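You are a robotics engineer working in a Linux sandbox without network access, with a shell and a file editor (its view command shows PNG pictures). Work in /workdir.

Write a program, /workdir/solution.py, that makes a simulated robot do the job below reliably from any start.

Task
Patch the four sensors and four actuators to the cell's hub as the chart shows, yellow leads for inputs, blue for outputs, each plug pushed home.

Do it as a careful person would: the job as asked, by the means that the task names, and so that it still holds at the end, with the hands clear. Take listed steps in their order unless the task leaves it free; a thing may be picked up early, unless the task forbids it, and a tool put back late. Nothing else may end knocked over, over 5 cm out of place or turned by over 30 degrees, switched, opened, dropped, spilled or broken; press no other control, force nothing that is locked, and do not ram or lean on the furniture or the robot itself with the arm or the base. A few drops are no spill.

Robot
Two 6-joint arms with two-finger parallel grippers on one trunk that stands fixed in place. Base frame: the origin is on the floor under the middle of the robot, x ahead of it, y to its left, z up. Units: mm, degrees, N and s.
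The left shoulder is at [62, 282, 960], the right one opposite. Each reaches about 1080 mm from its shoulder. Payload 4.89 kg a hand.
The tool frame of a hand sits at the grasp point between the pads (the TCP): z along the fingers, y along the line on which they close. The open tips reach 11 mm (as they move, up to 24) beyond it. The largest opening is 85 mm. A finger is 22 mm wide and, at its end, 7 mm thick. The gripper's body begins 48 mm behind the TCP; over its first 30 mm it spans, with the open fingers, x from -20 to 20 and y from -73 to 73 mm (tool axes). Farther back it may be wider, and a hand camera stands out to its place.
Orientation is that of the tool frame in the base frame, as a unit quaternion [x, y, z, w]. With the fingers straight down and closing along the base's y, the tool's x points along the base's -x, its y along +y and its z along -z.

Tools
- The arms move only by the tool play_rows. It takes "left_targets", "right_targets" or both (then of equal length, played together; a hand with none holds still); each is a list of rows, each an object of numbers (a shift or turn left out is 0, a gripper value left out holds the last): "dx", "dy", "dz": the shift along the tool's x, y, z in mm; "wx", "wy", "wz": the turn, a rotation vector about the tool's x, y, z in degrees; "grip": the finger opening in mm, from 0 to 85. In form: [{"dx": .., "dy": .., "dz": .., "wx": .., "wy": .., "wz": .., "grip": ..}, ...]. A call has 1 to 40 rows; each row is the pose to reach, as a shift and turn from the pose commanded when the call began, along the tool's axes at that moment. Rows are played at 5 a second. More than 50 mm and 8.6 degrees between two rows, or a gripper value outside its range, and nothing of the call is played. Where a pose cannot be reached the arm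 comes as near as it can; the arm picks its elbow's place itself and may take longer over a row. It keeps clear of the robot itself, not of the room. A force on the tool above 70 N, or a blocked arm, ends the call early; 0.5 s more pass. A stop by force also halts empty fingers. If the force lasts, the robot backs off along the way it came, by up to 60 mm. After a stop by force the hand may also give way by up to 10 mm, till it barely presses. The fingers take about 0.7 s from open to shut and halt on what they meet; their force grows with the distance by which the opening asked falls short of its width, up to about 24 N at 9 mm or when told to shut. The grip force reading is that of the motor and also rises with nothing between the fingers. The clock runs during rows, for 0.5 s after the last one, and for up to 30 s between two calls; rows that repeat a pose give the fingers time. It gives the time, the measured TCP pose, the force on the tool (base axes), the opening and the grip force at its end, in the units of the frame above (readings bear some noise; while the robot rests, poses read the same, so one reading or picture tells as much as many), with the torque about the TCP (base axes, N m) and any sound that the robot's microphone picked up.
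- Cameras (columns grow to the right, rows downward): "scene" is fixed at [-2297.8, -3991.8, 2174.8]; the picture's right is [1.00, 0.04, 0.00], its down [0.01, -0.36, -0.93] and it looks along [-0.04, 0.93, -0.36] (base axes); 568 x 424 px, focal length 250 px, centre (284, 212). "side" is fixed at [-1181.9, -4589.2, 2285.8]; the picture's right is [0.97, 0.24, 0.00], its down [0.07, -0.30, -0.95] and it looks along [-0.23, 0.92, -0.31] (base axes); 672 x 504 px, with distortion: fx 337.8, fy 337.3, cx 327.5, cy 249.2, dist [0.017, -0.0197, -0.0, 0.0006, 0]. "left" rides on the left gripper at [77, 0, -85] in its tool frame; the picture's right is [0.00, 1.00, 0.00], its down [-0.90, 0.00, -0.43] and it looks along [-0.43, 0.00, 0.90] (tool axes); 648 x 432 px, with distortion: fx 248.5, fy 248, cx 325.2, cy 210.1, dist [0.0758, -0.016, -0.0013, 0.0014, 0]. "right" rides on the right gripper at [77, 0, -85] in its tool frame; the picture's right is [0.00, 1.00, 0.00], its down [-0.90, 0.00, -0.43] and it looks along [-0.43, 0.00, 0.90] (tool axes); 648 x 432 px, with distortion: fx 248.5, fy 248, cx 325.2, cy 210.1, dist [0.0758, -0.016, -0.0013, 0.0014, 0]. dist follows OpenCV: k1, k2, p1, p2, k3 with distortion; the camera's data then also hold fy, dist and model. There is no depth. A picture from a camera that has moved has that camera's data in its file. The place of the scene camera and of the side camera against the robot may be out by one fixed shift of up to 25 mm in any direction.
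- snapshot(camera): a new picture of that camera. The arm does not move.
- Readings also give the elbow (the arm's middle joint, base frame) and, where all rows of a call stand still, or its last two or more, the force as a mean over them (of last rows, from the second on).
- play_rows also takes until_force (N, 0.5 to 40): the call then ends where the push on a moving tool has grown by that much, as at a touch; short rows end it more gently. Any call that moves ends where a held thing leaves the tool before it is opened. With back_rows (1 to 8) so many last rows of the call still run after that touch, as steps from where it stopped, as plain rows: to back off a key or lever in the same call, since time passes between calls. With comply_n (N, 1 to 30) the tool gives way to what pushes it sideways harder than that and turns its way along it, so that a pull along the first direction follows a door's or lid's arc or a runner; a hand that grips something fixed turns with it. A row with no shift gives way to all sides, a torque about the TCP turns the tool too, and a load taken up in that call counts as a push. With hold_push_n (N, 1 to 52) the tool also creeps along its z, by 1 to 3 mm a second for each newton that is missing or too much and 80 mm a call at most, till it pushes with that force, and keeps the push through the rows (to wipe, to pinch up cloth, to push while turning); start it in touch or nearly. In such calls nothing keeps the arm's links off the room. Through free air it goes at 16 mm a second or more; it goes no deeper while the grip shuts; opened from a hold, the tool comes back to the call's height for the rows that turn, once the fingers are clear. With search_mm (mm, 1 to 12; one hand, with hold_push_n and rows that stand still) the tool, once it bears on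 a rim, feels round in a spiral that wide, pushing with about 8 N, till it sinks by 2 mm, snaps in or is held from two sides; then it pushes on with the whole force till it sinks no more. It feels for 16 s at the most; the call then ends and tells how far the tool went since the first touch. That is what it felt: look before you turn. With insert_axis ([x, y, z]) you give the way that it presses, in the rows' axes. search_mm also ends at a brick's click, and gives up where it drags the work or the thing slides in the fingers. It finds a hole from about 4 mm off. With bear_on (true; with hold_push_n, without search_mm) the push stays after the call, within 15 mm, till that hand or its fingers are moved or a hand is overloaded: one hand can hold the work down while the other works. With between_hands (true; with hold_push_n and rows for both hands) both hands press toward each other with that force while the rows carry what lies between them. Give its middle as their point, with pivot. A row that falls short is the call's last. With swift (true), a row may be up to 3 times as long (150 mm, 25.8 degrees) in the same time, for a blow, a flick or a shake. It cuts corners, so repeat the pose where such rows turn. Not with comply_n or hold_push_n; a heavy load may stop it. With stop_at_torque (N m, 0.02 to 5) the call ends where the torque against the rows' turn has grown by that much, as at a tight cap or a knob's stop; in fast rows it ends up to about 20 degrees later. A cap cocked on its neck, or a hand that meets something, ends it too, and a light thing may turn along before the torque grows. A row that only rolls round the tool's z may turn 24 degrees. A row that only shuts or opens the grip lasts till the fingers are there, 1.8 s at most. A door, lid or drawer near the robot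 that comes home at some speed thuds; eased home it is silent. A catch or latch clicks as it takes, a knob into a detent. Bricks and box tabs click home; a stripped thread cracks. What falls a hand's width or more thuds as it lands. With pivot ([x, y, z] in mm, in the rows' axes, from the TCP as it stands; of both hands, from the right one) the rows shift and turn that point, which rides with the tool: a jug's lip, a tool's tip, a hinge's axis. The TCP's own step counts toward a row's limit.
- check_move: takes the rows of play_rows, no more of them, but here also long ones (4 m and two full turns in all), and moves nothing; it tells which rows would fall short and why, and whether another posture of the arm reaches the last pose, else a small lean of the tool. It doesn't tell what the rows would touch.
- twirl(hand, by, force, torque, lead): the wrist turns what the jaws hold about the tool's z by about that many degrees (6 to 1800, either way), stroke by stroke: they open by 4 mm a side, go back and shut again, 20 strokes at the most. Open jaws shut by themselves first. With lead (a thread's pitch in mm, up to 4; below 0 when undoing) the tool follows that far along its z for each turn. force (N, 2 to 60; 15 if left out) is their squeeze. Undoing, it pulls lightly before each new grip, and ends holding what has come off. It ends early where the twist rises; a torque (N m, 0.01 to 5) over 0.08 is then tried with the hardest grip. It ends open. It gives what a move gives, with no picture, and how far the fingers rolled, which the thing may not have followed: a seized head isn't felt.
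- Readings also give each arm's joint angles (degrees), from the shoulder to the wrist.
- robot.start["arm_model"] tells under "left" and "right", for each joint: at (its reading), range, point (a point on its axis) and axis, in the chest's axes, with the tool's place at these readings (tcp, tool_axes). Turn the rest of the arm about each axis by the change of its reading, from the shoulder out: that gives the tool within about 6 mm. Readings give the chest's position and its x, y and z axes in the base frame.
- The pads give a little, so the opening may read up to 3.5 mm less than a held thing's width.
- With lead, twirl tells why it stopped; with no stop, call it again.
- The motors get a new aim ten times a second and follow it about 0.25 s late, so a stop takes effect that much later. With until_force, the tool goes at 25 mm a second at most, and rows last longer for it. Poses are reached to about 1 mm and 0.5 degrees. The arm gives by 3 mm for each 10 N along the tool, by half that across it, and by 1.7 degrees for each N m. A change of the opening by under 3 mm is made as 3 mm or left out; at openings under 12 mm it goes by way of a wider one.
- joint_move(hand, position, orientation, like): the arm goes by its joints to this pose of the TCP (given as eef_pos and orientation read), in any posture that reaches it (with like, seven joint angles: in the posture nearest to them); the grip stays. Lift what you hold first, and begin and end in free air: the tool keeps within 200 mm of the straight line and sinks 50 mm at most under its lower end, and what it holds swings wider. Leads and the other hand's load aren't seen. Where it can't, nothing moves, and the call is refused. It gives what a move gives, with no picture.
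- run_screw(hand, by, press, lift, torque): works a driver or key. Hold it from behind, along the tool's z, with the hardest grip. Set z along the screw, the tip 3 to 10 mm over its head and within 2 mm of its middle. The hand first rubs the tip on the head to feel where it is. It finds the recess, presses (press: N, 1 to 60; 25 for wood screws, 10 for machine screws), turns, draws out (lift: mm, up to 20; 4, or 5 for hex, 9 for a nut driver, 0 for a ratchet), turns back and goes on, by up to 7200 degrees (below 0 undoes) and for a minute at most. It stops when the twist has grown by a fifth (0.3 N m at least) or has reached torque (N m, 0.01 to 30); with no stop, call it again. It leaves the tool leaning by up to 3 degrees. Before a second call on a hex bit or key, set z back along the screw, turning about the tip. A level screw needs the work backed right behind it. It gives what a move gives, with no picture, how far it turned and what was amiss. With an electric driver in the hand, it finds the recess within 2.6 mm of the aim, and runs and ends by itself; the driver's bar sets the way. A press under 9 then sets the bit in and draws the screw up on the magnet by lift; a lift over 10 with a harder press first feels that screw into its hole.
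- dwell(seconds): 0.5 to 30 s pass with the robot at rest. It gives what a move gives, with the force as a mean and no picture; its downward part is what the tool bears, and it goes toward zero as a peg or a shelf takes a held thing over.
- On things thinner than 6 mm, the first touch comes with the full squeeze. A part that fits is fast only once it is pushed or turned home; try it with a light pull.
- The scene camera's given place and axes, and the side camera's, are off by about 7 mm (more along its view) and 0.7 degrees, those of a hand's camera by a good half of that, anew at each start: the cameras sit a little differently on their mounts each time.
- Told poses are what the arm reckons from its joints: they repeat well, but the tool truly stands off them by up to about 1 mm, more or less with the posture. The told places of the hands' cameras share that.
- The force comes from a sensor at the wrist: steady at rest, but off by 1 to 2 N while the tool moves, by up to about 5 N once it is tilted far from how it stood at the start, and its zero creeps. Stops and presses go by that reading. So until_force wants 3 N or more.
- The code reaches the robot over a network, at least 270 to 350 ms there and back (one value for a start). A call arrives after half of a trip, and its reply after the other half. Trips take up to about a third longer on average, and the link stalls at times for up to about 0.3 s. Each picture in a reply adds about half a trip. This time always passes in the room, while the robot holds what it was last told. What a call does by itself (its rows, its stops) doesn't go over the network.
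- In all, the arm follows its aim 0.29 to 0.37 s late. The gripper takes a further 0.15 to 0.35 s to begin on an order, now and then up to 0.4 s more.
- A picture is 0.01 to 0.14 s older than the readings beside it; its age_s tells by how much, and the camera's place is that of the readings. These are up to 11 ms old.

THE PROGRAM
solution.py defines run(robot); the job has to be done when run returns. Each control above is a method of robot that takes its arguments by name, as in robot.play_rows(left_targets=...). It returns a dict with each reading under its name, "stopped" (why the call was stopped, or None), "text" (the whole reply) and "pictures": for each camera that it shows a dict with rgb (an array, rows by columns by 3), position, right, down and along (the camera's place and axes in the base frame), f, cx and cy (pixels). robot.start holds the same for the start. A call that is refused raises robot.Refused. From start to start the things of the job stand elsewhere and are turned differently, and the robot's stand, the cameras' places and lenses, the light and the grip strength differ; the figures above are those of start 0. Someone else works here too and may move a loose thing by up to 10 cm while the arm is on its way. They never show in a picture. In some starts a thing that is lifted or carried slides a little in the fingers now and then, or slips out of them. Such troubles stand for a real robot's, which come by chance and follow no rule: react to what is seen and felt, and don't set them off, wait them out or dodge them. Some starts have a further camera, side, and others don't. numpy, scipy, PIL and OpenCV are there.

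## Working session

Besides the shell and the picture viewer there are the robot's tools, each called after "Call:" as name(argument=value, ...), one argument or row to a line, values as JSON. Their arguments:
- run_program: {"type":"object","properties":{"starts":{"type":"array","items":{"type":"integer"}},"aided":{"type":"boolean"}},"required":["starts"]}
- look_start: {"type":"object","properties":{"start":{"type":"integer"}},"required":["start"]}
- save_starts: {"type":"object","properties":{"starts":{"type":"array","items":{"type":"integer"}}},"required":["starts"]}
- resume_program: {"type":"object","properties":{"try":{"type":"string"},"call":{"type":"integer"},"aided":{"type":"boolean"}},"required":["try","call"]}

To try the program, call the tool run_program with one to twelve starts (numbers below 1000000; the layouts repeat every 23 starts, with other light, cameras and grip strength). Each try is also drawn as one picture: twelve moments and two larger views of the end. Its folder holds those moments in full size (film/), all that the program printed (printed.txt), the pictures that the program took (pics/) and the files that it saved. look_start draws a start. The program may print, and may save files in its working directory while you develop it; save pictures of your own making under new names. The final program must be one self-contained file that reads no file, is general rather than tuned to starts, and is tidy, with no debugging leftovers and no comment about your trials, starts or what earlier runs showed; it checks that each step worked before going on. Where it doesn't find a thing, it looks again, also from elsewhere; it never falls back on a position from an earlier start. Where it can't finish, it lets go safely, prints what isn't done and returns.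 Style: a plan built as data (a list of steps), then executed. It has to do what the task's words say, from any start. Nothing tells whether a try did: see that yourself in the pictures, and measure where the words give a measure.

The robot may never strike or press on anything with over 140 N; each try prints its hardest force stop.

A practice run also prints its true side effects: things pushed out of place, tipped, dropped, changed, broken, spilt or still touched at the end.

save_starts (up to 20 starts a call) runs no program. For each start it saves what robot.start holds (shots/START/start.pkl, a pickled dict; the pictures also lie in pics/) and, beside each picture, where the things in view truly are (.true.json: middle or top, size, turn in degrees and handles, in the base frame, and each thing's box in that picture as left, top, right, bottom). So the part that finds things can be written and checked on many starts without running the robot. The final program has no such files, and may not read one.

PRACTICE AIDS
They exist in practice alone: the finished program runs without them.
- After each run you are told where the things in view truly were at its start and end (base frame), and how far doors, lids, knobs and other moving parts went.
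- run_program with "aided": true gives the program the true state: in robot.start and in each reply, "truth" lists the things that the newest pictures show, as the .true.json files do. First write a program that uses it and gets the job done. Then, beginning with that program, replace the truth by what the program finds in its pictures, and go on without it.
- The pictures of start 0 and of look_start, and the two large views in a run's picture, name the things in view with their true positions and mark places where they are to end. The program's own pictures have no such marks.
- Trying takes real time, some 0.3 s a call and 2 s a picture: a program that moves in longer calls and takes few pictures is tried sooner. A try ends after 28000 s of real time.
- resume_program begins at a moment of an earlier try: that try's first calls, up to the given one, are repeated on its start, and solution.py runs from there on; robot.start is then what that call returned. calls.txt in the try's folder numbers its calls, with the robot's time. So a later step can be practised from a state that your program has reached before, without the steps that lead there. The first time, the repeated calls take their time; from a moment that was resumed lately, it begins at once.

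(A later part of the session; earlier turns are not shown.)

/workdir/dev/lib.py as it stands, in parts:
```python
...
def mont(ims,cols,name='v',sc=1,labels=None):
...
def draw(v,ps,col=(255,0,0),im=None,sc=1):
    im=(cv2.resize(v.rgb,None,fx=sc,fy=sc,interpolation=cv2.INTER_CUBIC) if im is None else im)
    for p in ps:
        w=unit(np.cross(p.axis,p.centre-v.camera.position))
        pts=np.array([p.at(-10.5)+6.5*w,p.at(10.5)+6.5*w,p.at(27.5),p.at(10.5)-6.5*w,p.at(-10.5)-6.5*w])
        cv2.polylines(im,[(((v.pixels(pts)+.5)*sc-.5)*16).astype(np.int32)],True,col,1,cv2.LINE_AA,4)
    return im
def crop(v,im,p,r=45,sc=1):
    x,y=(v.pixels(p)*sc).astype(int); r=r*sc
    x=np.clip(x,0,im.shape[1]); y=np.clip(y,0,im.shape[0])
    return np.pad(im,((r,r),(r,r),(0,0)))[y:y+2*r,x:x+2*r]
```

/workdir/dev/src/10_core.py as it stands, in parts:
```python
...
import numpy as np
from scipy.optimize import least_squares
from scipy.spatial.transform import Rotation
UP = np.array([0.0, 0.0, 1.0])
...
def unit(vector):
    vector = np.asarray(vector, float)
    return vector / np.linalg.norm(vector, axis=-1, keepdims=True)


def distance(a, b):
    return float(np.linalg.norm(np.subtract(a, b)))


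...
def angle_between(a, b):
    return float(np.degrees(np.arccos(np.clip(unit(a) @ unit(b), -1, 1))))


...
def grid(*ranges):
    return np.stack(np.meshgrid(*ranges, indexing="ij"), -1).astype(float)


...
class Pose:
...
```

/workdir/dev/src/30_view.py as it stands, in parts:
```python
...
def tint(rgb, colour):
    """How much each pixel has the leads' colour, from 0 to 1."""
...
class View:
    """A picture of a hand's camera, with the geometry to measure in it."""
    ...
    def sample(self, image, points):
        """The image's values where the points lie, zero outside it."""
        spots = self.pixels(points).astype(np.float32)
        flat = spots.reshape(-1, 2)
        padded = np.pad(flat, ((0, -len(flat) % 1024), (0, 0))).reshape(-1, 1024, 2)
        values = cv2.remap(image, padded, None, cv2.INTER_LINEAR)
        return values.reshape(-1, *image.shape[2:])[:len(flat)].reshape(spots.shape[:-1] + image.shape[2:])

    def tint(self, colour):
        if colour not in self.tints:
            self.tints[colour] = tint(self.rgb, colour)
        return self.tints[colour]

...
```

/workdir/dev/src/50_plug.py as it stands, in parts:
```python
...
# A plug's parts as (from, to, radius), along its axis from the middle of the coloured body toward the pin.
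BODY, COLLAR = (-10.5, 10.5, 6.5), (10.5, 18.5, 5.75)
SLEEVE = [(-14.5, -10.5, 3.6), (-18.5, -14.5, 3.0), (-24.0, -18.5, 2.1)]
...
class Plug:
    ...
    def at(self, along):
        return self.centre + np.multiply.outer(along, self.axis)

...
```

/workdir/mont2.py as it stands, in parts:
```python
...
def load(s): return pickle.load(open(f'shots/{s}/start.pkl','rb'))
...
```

```bash
cd /workdir/runs; grep -n "TROUBLE\|left the" 009_start2/dev.log | cut -c1-200; awk '/BUZZER|find_lead \(blue/{f=1} f' 009_start2/dev.log | cut -c1-260 | sed -n 1,30p
```

```text
43:[121 228] TROUBLE close_on the fingers didn't get the plug
49:[134 252] TROUBLE close_on the fingers didn't get the plug
55:[147 274] TROUBLE close_on the fingers didn't get the plug
62:[167 308] TROUBLE close_on the fingers didn't get the plug
169:[384 736]     play_rows [] stopped in row 9 (right hand): the held thing left the tool; the commanded pose is now the measured one left joints allow a turn about the tool's z of: [160.0, -180.0] |
170:[384 736] TROUBLE hang a move was stopped: stopped in row 9 (right hand): the held thing left the tool; the commanded pose is now the measured one
[26 45]    read_chart {'IN 2': 'LIGHT BARRIER', 'IN 4': 'PROXIMITY', 'IN 1': 'DOOR SWITCH', 'IN 3': 'PRESSURE', 'OUT 3': 'BEACON', 'OUT 1': 'BUZZER', 'OUT 4': 'GRIPPER VALVE', 'OUT 2': 'BELT MOTOR'}
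[26 45] find_lead (yellow)
[31 55]    find_plugs (P[666.2 360.1 744.4][-95. -30.   8.]m0.10,P[639.7 275.1 743.6][-100.    0.    3.]m0.10,P[944.  278.1 743.9][100.  -0.  -7.]m0.10,P[674.2 237.1 744.4][-100.    1.    9.]m0.10,P[684.1 317.8 744.3][-100.    1.    9.]m0.10,P[978.2 236.7 745.
[31 55]   -> find_lead (left,P[639.7 275.1 743.6][-100.    0.    3.]m0.10,Pose[640.3 275.1 762.6]r-0)
[36 66] hang (left,yellow)
[38 73]   -> hang [720.7 289.8 850. ]
[42 81]    find_plugs (P[713.7 293.2 856.8][  -1.    3. -100.]m0.10)
[49 92]    find_plugs (P[715.1 293.  856.3][  -1.    3. -100.]m0.10)
[51 95] close_on (right,yellow,P[715.  293.1 856.3][   0.    3. -100.]m0.10,225)
[54 99]    body_end 0.25
[54 99] hang (right,yellow)
[57 106]   -> hang [720.7 289.8 850. ]
[61 113]    find_plugs (P[718.7 297.8 850.2][   3.    7. -100.]m0.14)
[63 116] close_on (left,yellow,P[718.7 297.7 850.1][   3.    8. -100.]m0.13,110)
[66 121]    body_end 0.50
[66 121] carry (((right,IN 1),(left,DOOR SWITCH)))
[68 126]    body_end 0.75
[69 126]    body_end 0.25
[69 126] plug_in (right,IN 1)
[71 129]    body_end 1.00
[72 131] push_home (right)
[73 135]     play_rows ['insert_axis', 'hold_push_n', 'search_mm'] stopped in row 6 (right hand): it sank and bears again, or is held from two sides; the commanded pose is now the measured one right joints allow a turn about the tool's z of: [160.0, -190.0] | 
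[73 135]   -> push_home True
[78 145] plug_in (left,DOOR SWITCH)
[80 147]    body_end 0.25
[81 149] push_home (left)
[82 154]     play_rows ['insert_axis', 'hold_push_n', 'search_mm'] stopped in row 6 (left hand): it sank and bears again, or is held from two sides; the commanded pose is now the measured one left joints allow a turn about the tool's z of: [110.0, -230.0] | th
[82 154]   -> push_home True
[87 164] find_lead (blue)
[91 169]    find_plugs (P[ 652.3 -295.6  748.1][-85. -52.  -5.]m0.09,P[ 743.4 -214.1  748.7][-99. -13.   3.]m0.09,P[ 674.6 -243.4  747.9][-99. -10. -11.]m0.09,P[ 935.1 -301.9  747.7][ 94. -33.  -5.]m0.10,P[ 749.2 -321.9  748. ][-78. -62.  -4.]m0.10,P[1025.3 -2
```

```bash
cd /workdir/runs; sed -n '36,72p;160,185p' 009_start2/dev.log | cut -c1-230; grep -ho "first touch: [^]]*\]" 009_start[23]/dev.log | cut -c14- | tr '\n' ' '; ls 009_start2/pics | grep png | tr '\n' ' ' | cut -c1-1500
```

```text
[104 198] close_on (left,blue,P[ 714.9 -275.5  847. ][   5.   -2. -100.]m0.09,135)
[107 202]    body_end 0.50
[107 202] hang (left,blue)
[110 210]   -> hang [ 720.7 -270.2  850. ]
[114 216]    find_plugs (P[ 721.4 -270.5  851.3][ -6. -11. -99.]m0.12)
[116 219] close_on (right,blue,P[ 721.5 -270.7  851.3][ -5. -14. -99.]m0.13,250)
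[119 224]    body_end -2.25
[121 228] TROUBLE close_on the fingers didn't get the plug
[121 228] hang (left,blue)
[123 234]   -> hang [ 720.7 -270.2  850. ]
[127 239]    find_plugs (P[ 723.6 -269.8  848.9][ -6. -13. -99.]m0.12)
[129 243] close_on (right,blue,P[ 723.7 -269.9  848.9][ -5. -16. -99.]m0.12,250)
[132 247]    body_end -3.75
[134 252] TROUBLE close_on the fingers didn't get the plug
[134 252] hang (left,blue)
[136 257]   -> hang [ 720.7 -270.2  850. ]
[140 262]    find_plugs (P[ 723.8 -268.5  848.4][ -6. -11. -99.]m0.12)
[142 265] close_on (right,blue,P[ 723.9 -269.   848.4][ -5. -15. -99.]m0.12,250)
[145 270]    body_end -3.50
[147 274] TROUBLE close_on the fingers didn't get the plug
[147 274] hang (left,blue)
[149 279]   -> hang [ 720.7 -270.2  850. ]
[153 285]    find_plugs (P[ 723.  -267.7  848.3][ -5.  -9. -99.]m0.12)
[160 296]    find_plugs (P[ 723.3 -267.7  848.3][ -5. -10. -99.]m0.12)
[162 299] close_on (right,blue,P[ 723.4 -267.8  848.2][ -4. -14. -99.]m0.13,250)
[165 304]    body_end -2.75
[167 308] TROUBLE close_on the fingers didn't get the plug
[167 308] hang (left,blue)
[169 314]   -> hang [ 720.7 -270.2  850. ]
[173 319]    find_plugs (P[ 724.9 -267.9  847.9][  -4.   -9. -100.]m0.12)
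[175 322] close_on (right,blue,P[ 725.  -268.4  847.8][ -3. -13. -99.]m0.12,250)
[178 327]    body_end -1.00
[178 327] carry (((left,OUT 1),(right,BUZZER)))
[180 332]    body_end 0.50
[181 332]    body_end -0.75
[181 332] plug_in (left,OUT 1)
[183 335]    body_end 0.25
[363 694] find_lead (blue)
[367 699]    find_plugs (P[ 675.5 -368.7  747. ][-93. -37.  -3.]m0.09,P[ 743.4 -213.9  747.3][-99. -13.   5.]m0.10,P[ 960.3 -261.6  746.8][94. 33. -9.]m0.11,P[727.9 -96.8 792.6][-13. -51. -85.]m0.25,P[922.  -16.1 753. ][-31.  13. 
[367 699]   -> find_lead (right,P[ 675.5 -368.7  747. ][-93. -37.  -3.]m0.09,Pose[ 675.  -368.9  766. ]r22)
[372 710] hang (right,blue)
[374 717]   -> hang [ 720.7 -270.2  850. ]
[378 725]    find_plugs (P[ 721.2 -272.7  854.5][   1.    8. -100.]m0.10)
[380 728] close_on (left,blue,P[ 721.3 -272.7  854.6][   1.    7. -100.]m0.09,135)
[383 732]    body_end 0.50
[383 732] hang (left,blue)
[384 736]     play_rows [] stopped in row 9 (right hand): the held thing left the tool; the commanded pose is now the measured one left joints allow a turn about the tool's z of: [160.0, -180.0] | right joints allow a turn about t
[384 736] TROUBLE hang a move was stopped: stopped in row 9 (right hand): the held thing left the tool; the commanded pose is now the measured one
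[384 736] hang (left,blue)
[386 741]   -> hang [ 720.7 -270.2  850. ]
[390 747]    find_plugs ()
[395 756]    find_plugs ()
[400 764]    find_plugs ()
[405 773]    find_plugs ()
[410 782]    find_plugs ()
[411 785] hang (left,blue)
[413 790]   -> hang [ 720.7 -270.2  850. ]
[417 796]    find_plugs ()
[422 805]    find_plugs ()
[427 814]    find_plugs ()
[432 822]    find_plugs ()
[437 831]    find_plugs ()
[438 834] hang (left,blue)
[-0.5, -0.1, -7.6] [-0.5, 0.6, -7.4] [-1.0, -0.2, -7.9] [-0.8, -3.1, -10.1] [-0.6, 0.1, -7.5] [0.1, 0.4, -7.2] [-0.5, -0.4, -7.5] [-0.6, -0.7, -7.8] [-0.4, 0.2, -7.2] [-1.2, 1.1, -9.1] [-1.0, -0.2, -7.5] [-0.1, 0.2, -7.5] [0.0, 0.2, -7.7] [-1.7, -4.2, -10.9] [-1.4, -0.9, -8.0] [0.2, 0.7, -7.4] [-0.2, 0.2, -7.7] [-3.0, -3.4, -9.7] [-0.5, 0.2, -7.5] [-1.8, 0.0, -9.2] [-0.4, 0.0, -7.3] [-0.8, -0.8, -8.0] [-0.7, 0.4, -7.7] [-1.2, 0.4, -7.5] [-0.7, 0.0, -7.3] [-0.5, -0.5, -7.2] 000_left.png 000_right.png 000_scene.png 000_side.png 003_left.png 006_left.png 008_left.png 011_left.png 014_left.png 016_left.png 020_right.png 023_right.png 025_right.png 028_right.png 030_right.png 033_right.png 037_left.png 039_left.png 042_left.png 051_right.png 054_right.png 057_right.png 060_right.png 063_right.png 066_right.png 069_right.png 076_left.png 078_left.png 081_left.png 084_left.png 087_right.png 088_left.png 090_right.png 096_right.png 101_left.png 107_left.png 112_right.png 114_right.png 117_right.png 125_left.png 128_left.png 130_left.png 133_left.png 139_right.png 141_right.png 144_right.png 147_right.png 154_right.png 156_right.png 158_right.png 162_right.png 168_right.png 171_right.png 173_right.png 176_right.png 183_right.png 185_right.png 187_right.png 191_right.png 193_right.png 195_right.png 198_right.png 205_right.png 207_right.png 209_right.png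 213_right.png 215_left.png 216_right.png 218_left.png 224_left.png 228_right.png 234_right.png 238_left.png 240_left.png 243_left.png 250_right.png 253_right.png 255_right.png 258_right.png 263_left.png 265_left.png 268_left.png 271_left.png 273_right.png 274_left.png 276_right.png 282_right.png 286_left.png 291_left.png 296_right.png 298_right.png 300_right.png 308_left.png 310_left.png 313_left.png 315_left.png 317_left.png 320_left.png 326_right.png 328_right.png 330_right.png 333_right.png 335_left.png 336_right.png 338_left.png 344_left.png 348_right.png 353_right.png 358_left.png 360_left.png 362_le
```

```bash
cd /workdir/dev; cat >> lib.py <<'EOF'
class Run:
    def __init__(s,name):
        s.dir=f'/workdir/runs/{name}'
        s.L,s.err,b=pickle.load(open(s.dir+'/log.pkl','rb')); s.boards={k:v and Pose(*v) for k,v in b.items()}
        pics=sorted((f for f in glob.glob(s.dir+'/pics/*.png') if not os.path.basename(f).startswith('000')),key=lambda f:int(os.path.basename(f).split('_')[0]))
        s.snaps=[l for l in s.L if l[1]=='snapshot']; s.file={l[0]:f for l,f in zip(s.snaps,pics)}; s.by={l[0]:l for l in s.L}
    def view(s,n):
        l=s.by[n]; h=l[2]['camera']; p=dict(l[4][h]); p['rgb']=cv2.imread(s.file[n])[...,::-1]
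        op=[x[3][h+'_grip_width'] for x in s.L[:n] if h+'_grip_width' in x[3]][-1]
        v=View(p,s.err[h],op); v.truth=l[3].get('truth'); v.hand=h; v.n=n; return v
    def views(s,a,b): return [s.view(n) for n in s.file if a<=n<=b]
    def pose(s,n,h):
        r=s.by[n][3]; return Pose(np.array(r[h+'_eef_pos']),Rotation.from_quat(r[h+'_orientation']).as_matrix())
    def near(s,n,p,r=60): return [(t['name'],t['centre'],t.get('tilt')) for t in s.by[n][3].get('truth') or [] if 'plug' in t['name'] and distance(t['centre'],p)<r]
EOF
cat > sv.py <<'EOF'
from lib import *
# sv.py run cols scale rot n...
R=Run(sys.argv[1]); ns=[]
for a in sys.argv[5:]:
    if '-' in a: lo,hi=map(int,a.split('-')); ns+=[n for n in R.file if lo<=n<=hi]
    else: ns.append(int(a))
k=-1 if sys.argv[4]=='1' else 1
mont([R.view(n).rgb[::k,::k] for n in ns],int(sys.argv[2]),sc=float(sys.argv[3]),labels=[f'{n} {R.by[n][2]["camera"]}' for n in ns])
EOF
python3 sv.py 009_start2 3 0.75 1 112-119 383-390 398-400
```

```text
(no output)
```

View /workdir/view/v.png

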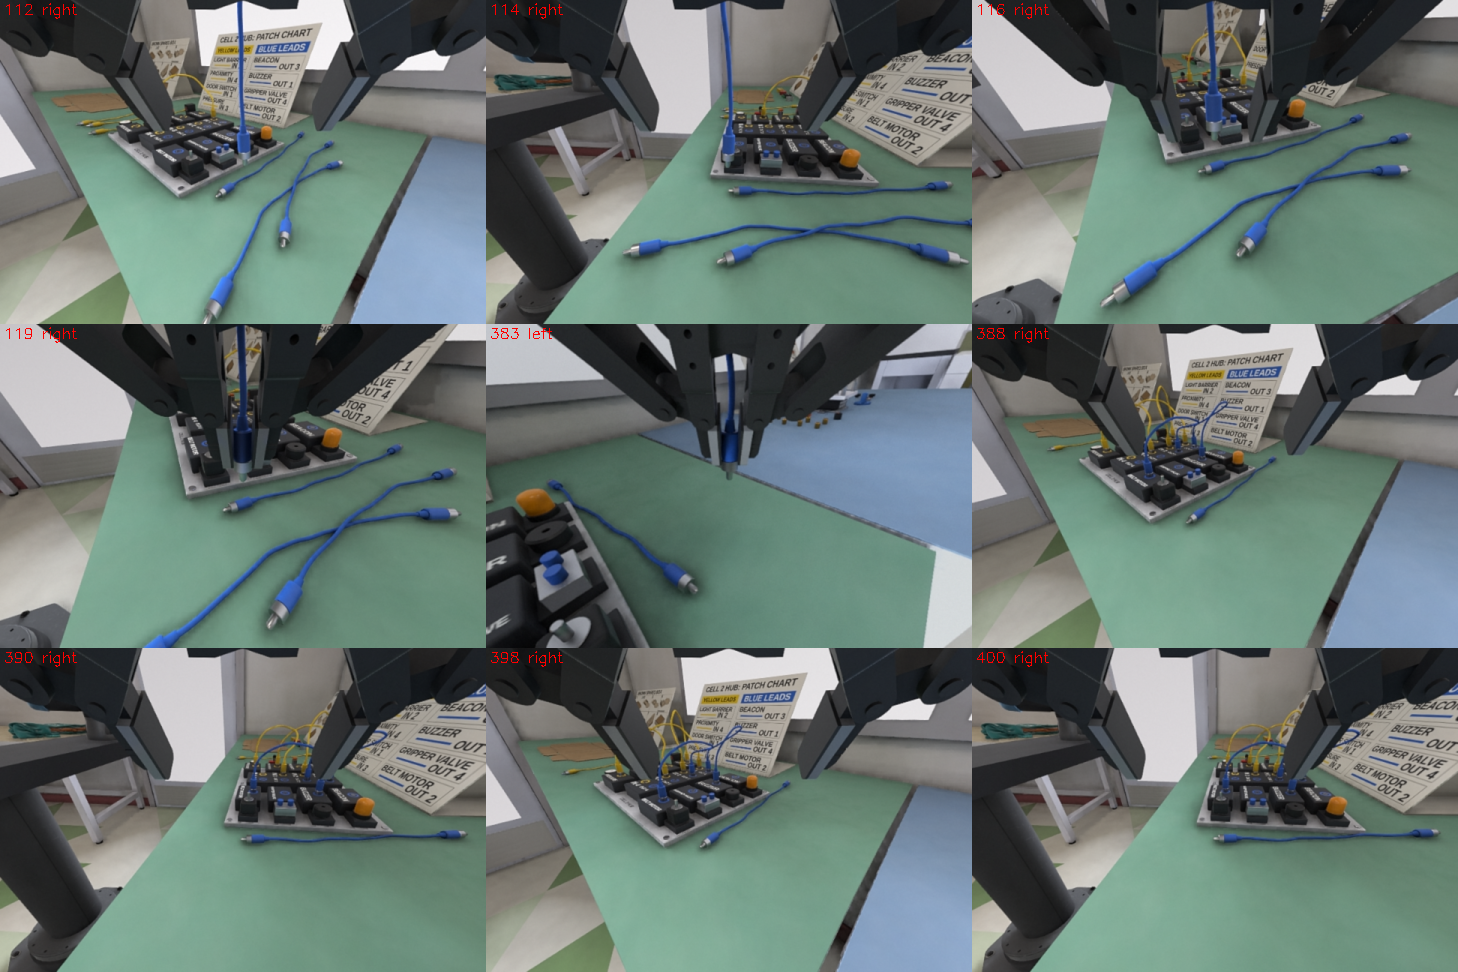

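```bash
cd /workdir/dev; cat > a10.py <<'EOF'
from lib import *
R=Run('009_start2')
for n in (112,114,116,119,127,129,132): print(n,R.near(n,[720,-270,850]))
print(R.by[384][3]['text'][:1500])
for n in (383,384,385,386,388,390,400):
    r=R.by[n][3]; print(n,R.by[n][1],r.get('left_eef_pos'),r.get('left_grip_width'),r.get('right_eef_pos'),r.get('right_grip_width'),[ (t['name'],t['centre']) for t in r.get('truth') or [] if t['centre'][2]>890])
vs=R.views(112,116); ims=[]
p=Plug(np.array([721.5,-270.7,851.3]),unit([-5,-14,-99]))
for v in vs:
    ims.append(crop(v,draw(v,[p],sc=4),p.centre,r=45,sc=4)[::-1,::-1])
for v in vs:
    t=cv2.resize((np.dstack([v.tint('blue')*(.5+.5*v.clear)]*3)*255).astype(np.uint8),None,fx=4,fy=4)
    ims.append(crop(v,draw(v,[p],im=t,sc=4),p.centre,r=45,sc=4)[::-1,::-1])
mont(ims,3)
EOF
python3 a10.py
```

```text
112 [('blue plug', [721.0, -272.0, 845.0], 6)]
114 [('blue plug', [721.0, -272.0, 845.0], 6)]
116 [('blue plug', [721.0, -272.0, 845.0], 6)]
119 [('blue plug', [723.0, -266.0, 844.0], 7)]
127 [('blue plug', [724.0, -271.0, 842.0], 7)]
129 [('blue plug', [724.0, -271.0, 842.0], 7)]
132 [('blue plug', [726.0, -263.0, 842.0], 7)]
time_s: 735.7
left_eef_pos: [730.9, -215.4, 1031.5]
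left_orientation: [0.364, 0.882, -0.115, 0.278]
left_contact_force: [-1.5, -0.2, -1.2]
left_torque: [-0.07, -0.23, 0.05]
left_grip_width: 12.9
left_grip_force: 33.0
left_joint angles: [33.3, 46.4, 0.0, 55.4, 136.2, 83.4, -9.4]
left_elbow: [313.0, 244.9, 1253.0]
right_eef_pos: [689.2, -360.3, 952.4]
right_orientation: [0.708, -0.707, 0.001, 0.001]
right_contact_force: [-0.5, -0.9, 0.5]
right_torque: [0.15, -0.1, 0.03]
right_grip_width: 0.0
right_grip_force: 26.4
right_joint angles: [-6.7, 22.1, 0.0, 91.9, 114.1, 90.2, -96.8]
right_elbow: [218.7, -432.0, 1353.8]
left joints allow a turn about the tool's z of: [160.0, -180.0]
right joints allow a turn about the tool's z of: [270.0, -70.0]
chest position: [0.1, 0.1, 960.0]
chest axes: [[1.0, 0.0, 0.0], [0.0, 1.0, 0.0001], [0.0, -0.0001, 1.0]]
stopped in row 9 (right hand): the held thing left the tool; the commanded pose is now the measured one
383 snapshot None None None None [('blue lead', [719.0, -281.0, 1004.0]), ('blue plug', [721.0, -345.0, 1119.0])]
384 play_rows [730.9, -215.4, 1031.5] 12.9 [689.2, -360.3, 952.4] 0.0 [('blue lead', [719.0, -213.0, 1107.0]), ('blue plug', [695.0, -240.0, 1034.0]), ('blue plug', [739.0, -223.0, 1014.0])]
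385 play_rows [726.0, -226.5, 950.0] 12.9 [689.3, -360.1, 952.3] 0.0 [('blue lead', [715.0, -224.0, 1025.0]), ('blue plug', [697.0, -254.0, 951.0]), ('blue plug', [734.0, -235.0, 933.0])]
386 play_rows [726.3, -227.4, 1079.3] 12.9 [689.2, -360.1, 952.4] 0.0 [('blue lead', [715.0, -225.0, 1154.0]), ('blue plug', [697.0, -254.0, 1080.0]), ('blue plug', [734.0, -235.0, 1062.0])]
388 snapshot None None None None []
390 snapshot None None None None []
400 snapshot None None None None []
```

View /workdir/view/v.png

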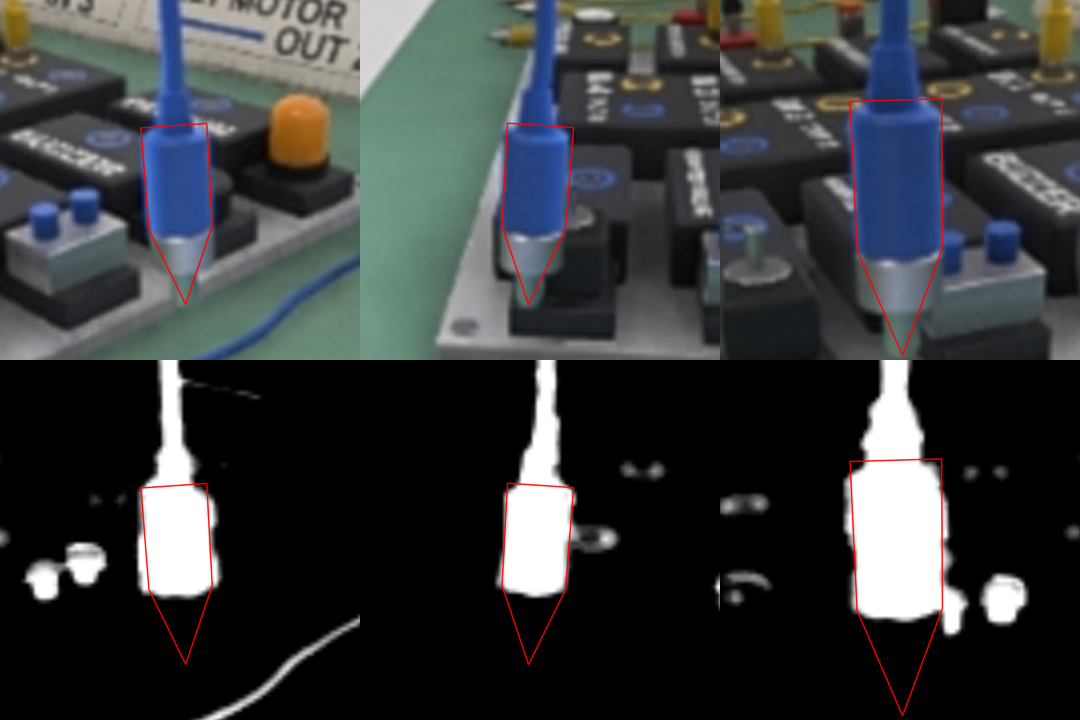

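View /workdir/runs/009_start2/film.png

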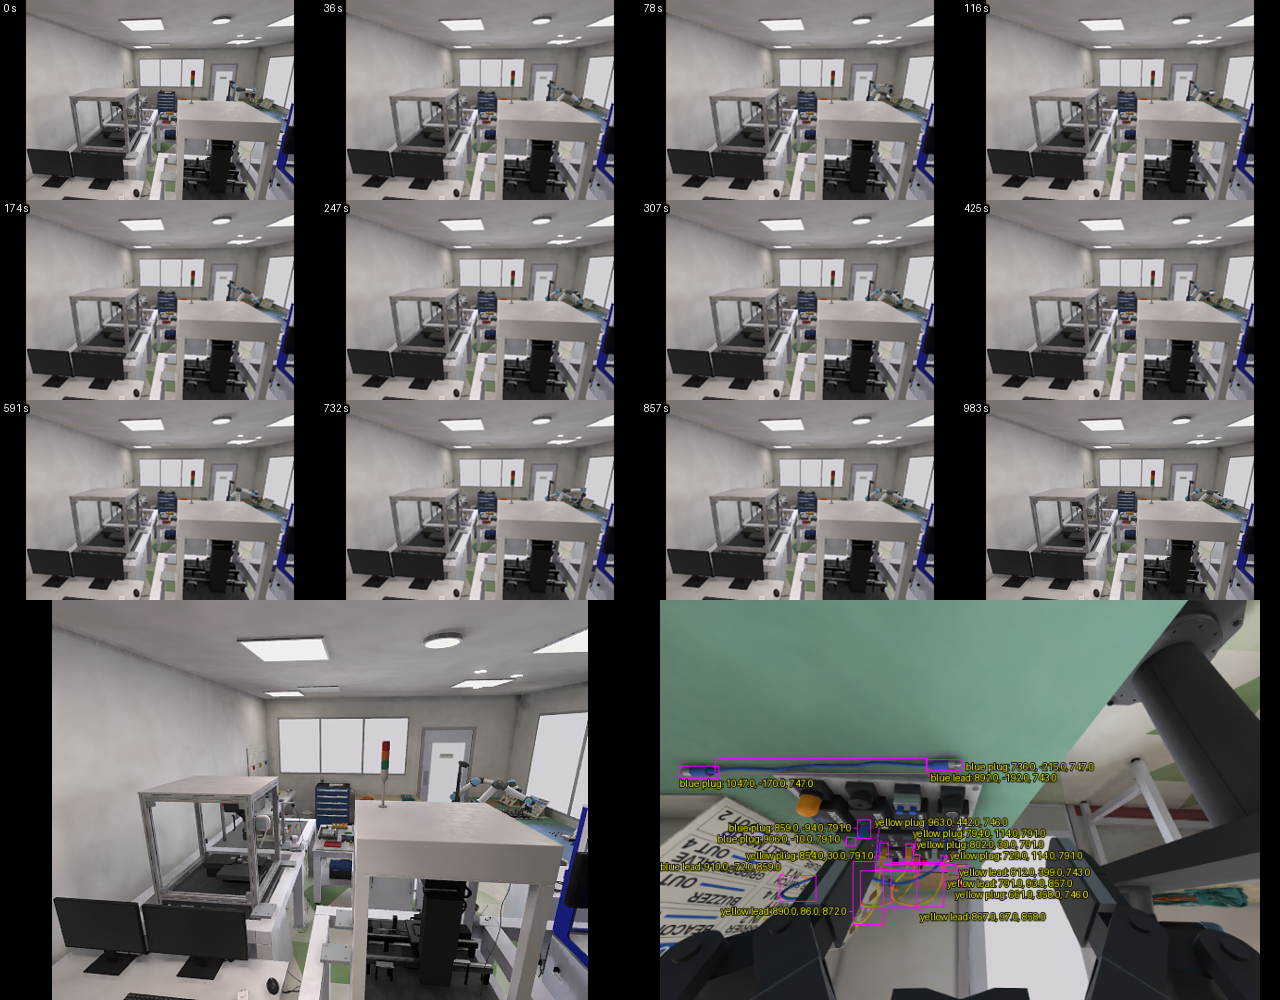

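```bash
cd /workdir/dev; cat >> src/50_plug.py <<'EOF'


def axis_plane(view, plug):
    """The normal of the plane through the camera and the plug's axis, from the sharp edges along its sides."""
    stations = np.array([(along, radius) for start, end, radius in (PIN, COLLAR, BODY, *SLEEVE)
                         for along in np.arange(start + 1, end - 0.9)])
    sideways = unit(np.cross(plug.axis, plug.centre - view.camera.position))
    step, across = 0.1, np.arange(-12, 12, 0.1)
    points = plug.at(stations[:, 0])[:, None] + np.outer(across, sideways)
    colours = gaussian_filter1d(view.sample(view.rgb.astype(np.float32), points), 0.4 / step, axis=1, order=1)
    edges = np.sqrt(np.linalg.norm(colours, axis=-1)) * view.sample(view.clear, points)
    lines = grid(np.arange(-1.5, 1.51, 0.05), np.arange(-0.13, 0.131, 0.004)).reshape(-1, 2)
    middles = lines[:, :1] + lines[:, 1:] * stations[:, 0]
    strength = sum(edges[np.arange(len(stations)), np.rint((middles + sign * stations[:, 1] + 12) / step).astype(int)]
                   for sign in (-1, 1))
    offset, slope = lines[strength.sum(1).argmax()]
    return unit(np.cross(plug.axis + slope * sideways, plug.centre + offset * sideways - view.camera.position))


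def sharpened(views, plug):
    """The plug, its axis moved onto the line in which the views' planes through it meet."""
    normals = np.array([axis_plane(view, plug) for view in views])
    axis = np.linalg.svd(normals)[2][-1]
    gaps = [normal @ (view.camera.position - plug.centre) for normal, view in zip(normals, views)]
    shift = np.linalg.lstsq(np.vstack([normals, plug.axis]), [*gaps, 0], rcond=None)[0]
    return Plug(plug.centre + shift, axis * np.sign(axis @ plug.axis), plug.misfit)
EOF
sed -i 's/^BODY, COLLAR = (-10.5, 10.5, 6.5), (10.5, 18.5, 5.75)/BODY, COLLAR, PIN = (-10.5, 10.5, 6.5), (10.5, 18.5, 5.75), (18.5, 27.5, 2.25)/' src/50_plug.py
sed -i 's/^from scipy.optimize import least_squares/from scipy.ndimage import gaussian_filter1d\nfrom scipy.optimize import least_squares/' src/10_core.py
cat > a11.py <<'EOF'
from lib import *
import re
ims=[]
for name in sys.argv[1:]:
    R=Run(name)
    for l in open(R.dir+'/dev.log'):
        m=re.match(r'\[(\d+) \d+\] close_on \((\w+),(\w+),P\[(.*?)\]\[(.*?)\]',l)
        if not m: continue
        n=int(m[1]); col=m[3]; vs=R.views(n-5,n)
        if len(vs)!=3: continue
        p=Plug(np.array(m[4].split(),float),unit(np.array(m[5].split(),float)))
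        t=R.near(n,p.centre,15); t0=time.time()
        q=sharpened(vs,p); dt=time.time()-t0; q2=sharpened(vs,q); N=[axis_plane(v,q2) for v in vs]
        print(n,m[2][0],col[0],'true',t and t[0][2],'tint %.1f'%angle_between(p.axis,-UP),'edge %.1f %.1f'%(angle_between(q.axis,-UP),angle_between(q2.axis,-UP)),'d%.1f'%angle_between(p.axis,q2.axis),'res',np.degrees(N@q2.axis).round(1),'shift',(q2.centre-p.centre).round(1),'err',t and (q2.at(4.5)-t[0][1]).round(1),'%.2f'%dt)
EOF
python3 a11.py 009_start2 009_start3
```

```text
51 r y true 2 tint 1.7 edge 1.0 1.2 d0.6 res [-0.3 -0.1  0.1] shift [ 0.  -0.3 -0. ] err [ 0.  -0.1  2.8] 0.03
63 l y true 4 tint 4.9 edge 4.7 4.7 d0.6 res [ 0.3 -0.1 -0.8] shift [-0.  -0.1 -0. ] err [0.8 0.9 0.6] 0.03
104 l b true 4 tint 3.1 edge 3.6 3.8 d1.3 res [-0.3 -0.1  0.3] shift [-0.2  0.  -0. ] err [-0.1  0.3  0.5] 0.02
116 r b true 6 tint 8.5 edge 6.3 5.8 d2.9 res [0.1 0.3 0.3] shift [-0.4 -0.2  0.1] err [-0.1  0.7  1.9] 0.02
129 r b true 7 tint 9.6 edge 6.8 6.5 d3.1 res [-0.1 -0.3  0.6] shift [-0.3 -0.3  0.1] err [-0.8  0.3  2.5] 0.03
142 r b true 7 tint 9.1 edge 6.5 6.5 d2.5 res [-0.1 -0.1 -0.1] shift [-0.3 -0.3  0.1] err [-0.6  0.3  2. ] 0.03
162 r b true 7 tint 8.4 edge 6.7 6.4 d2.1 res [-0.1  0.3  0.1] shift [-0.4 -0.7  0.1] err [-0.2  0.   1.8] 0.03
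175 r b true 7 tint 7.7 edge 7.0 7.1 d1.3 res [-0.1 -0.1  0.3] shift [-0.3 -0.2  0. ] err [-0.5  0.9  2.4] 0.03
216 r y true 3 tint 2.6 edge 2.0 2.1 d0.9 res [-0.1 -0.1  0.1] shift [-0.1 -0.4 -0. ] err [-0.8 -0.6  3.3] 0.02
228 l y true 3 tint 3.8 edge 3.2 3.3 d1.7 res [ 0.3  0.3 -0.8] shift [ 0.  -0.1 -0. ] err [0.6 0.8 0.6] 0.03
274 l b true 2 tint 1.8 edge 1.7 2.0 d0.3 res [-0.3 -0.3  0.3] shift [-0.2  0.1 -0. ] err [0.1 0.9 1. ] 0.03
286 r b true 4 tint 4.1 edge 5.4 5.3 d2.7 res [-0.1 -0.6  0.6] shift [-0.2 -0.7  0. ] err [-0.7  0.2  2.4] 0.02
327 r y true 2 tint 2.6 edge 2.8 2.6 d0.2 res [-0.3 -0.3  0.6] shift [-0.3 -0.6  0. ] err [-0.7  0.5  2.5] 0.03
339 l y true 0 tint 2.4 edge 1.1 1.4 d1.1 res [ 0.3  0.6 -0.6] shift [ 0.1 -0.4 -0. ] err [0.8 0.5 0.3] 0.03
380 l b true 4 tint 4.0 edge 3.7 3.8 d0.4 res [ 0.3 -0.1 -0.3] shift [-0.3 -0.  -0. ] err [0.1 0.6 1.1] 0.02
44 r y true 3 tint 4.4 edge 2.8 2.7 d1.7 res [ 0.1 -0.3  0.1] shift [-0.4 -0.3 -0. ] err [-0.1 -0.   0.2] 0.02
56 l y true 5 tint 5.4 edge 6.3 5.7 d0.3 res [ 0.3 -0.3  0.1] shift [-0.1  0.4  0. ] err [-0.  -0.5  1.5] 0.02
97 l b true 2 tint 4.1 edge 1.7 2.0 d2.4 res [-0.1  0.1  0.1] shift [ 0.4 -0.4 -0. ] err [-0.5 -0.3  1.7] 0.02
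109 r b true 4 tint 8.1 edge 4.8 5.6 d2.5 res [ 0.3 -0.1 -0.3] shift [-0.   0.2 -0. ] err [ 1.2 -0.1 -0.2] 0.03
150 r y true 3 tint 2.4 edge 2.5 2.4 d0.8 res [0.1 0.1 0.3] shift [ 0. -0.  0.] err [ 1.1 -0.2  0.3] 0.03
162 l y true 4 tint 3.3 edge 3.6 3.3 d0.0 res [-0.1  0.1 -0.1] shift [0.1 0.1 0. ] err [-0.3 -0.2  1.2] 0.03
208 l b true 2 tint 1.8 edge 1.8 1.8 d0.3 res [-0.1  0.1 -0.1] shift [-0.1  0.3  0. ] err [-1.   0.3  0.6] 0.02
220 r b true [] tint 9.5 edge 6.1 5.7 d3.7 res [-0.3 -0.1  0.6] shift [-0.3  0.1 -0. ] err [] 0.03
261 r y true 2 tint 2.4 edge 2.0 1.7 d0.7 res [ 0.1 -0.3 -0.3] shift [-0.2 -0.1 -0. ] err [0.8 0.3 0.2] 0.03
273 l y true 5 tint 3.8 edge 5.2 5.3 d1.6 res [ 0.3  0.3 -0.8] shift [-0.1  0.6  0. ] err [-0.5  0.3  1.7] 0.06
314 l b true 2 tint 2.3 edge 2.8 2.7 d0.5 res [-0.1 -0.1  0.3] shift [-0.2  0.2 -0. ] err [-0.5 -0.2  1.7] 0.02
326 r b true 4 tint 7.0 edge 4.3 4.3 d2.7 res [-0.3 -0.6  0.8] shift [-0.5 -0.5  0.1] err [ 1.1 -0.5 -0. ] 0.03
367 r y true 3 tint 2.9 edge 2.5 2.5 d0.6 res [ 0.1 -0.1  0.1] shift [ 0.  -0.1 -0. ] err [0.4 0.2 0.6] 0.03
379 l y true 5 tint 3.8 edge 7.6 7.2 d4.4 res [-0.1 -0.6  0.8] shift [ 0.2 -0.1  0. ] err [-0.2 -0.7  1.5] 0.02
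420 l b true 4 tint 4.4 edge 4.8 4.9 d0.6 res [-0.1 -0.3 -0.3] shift [-0.1  0.1 -0. ] err [-0.5  0.4  1.4] 0.03
432 r b true [] tint 3.6 edge 6.3 7.1 d3.5 res [ 0.3  0.1 -0.1] shift [-0.2 -0.5  0. ] err [] 0.03
```

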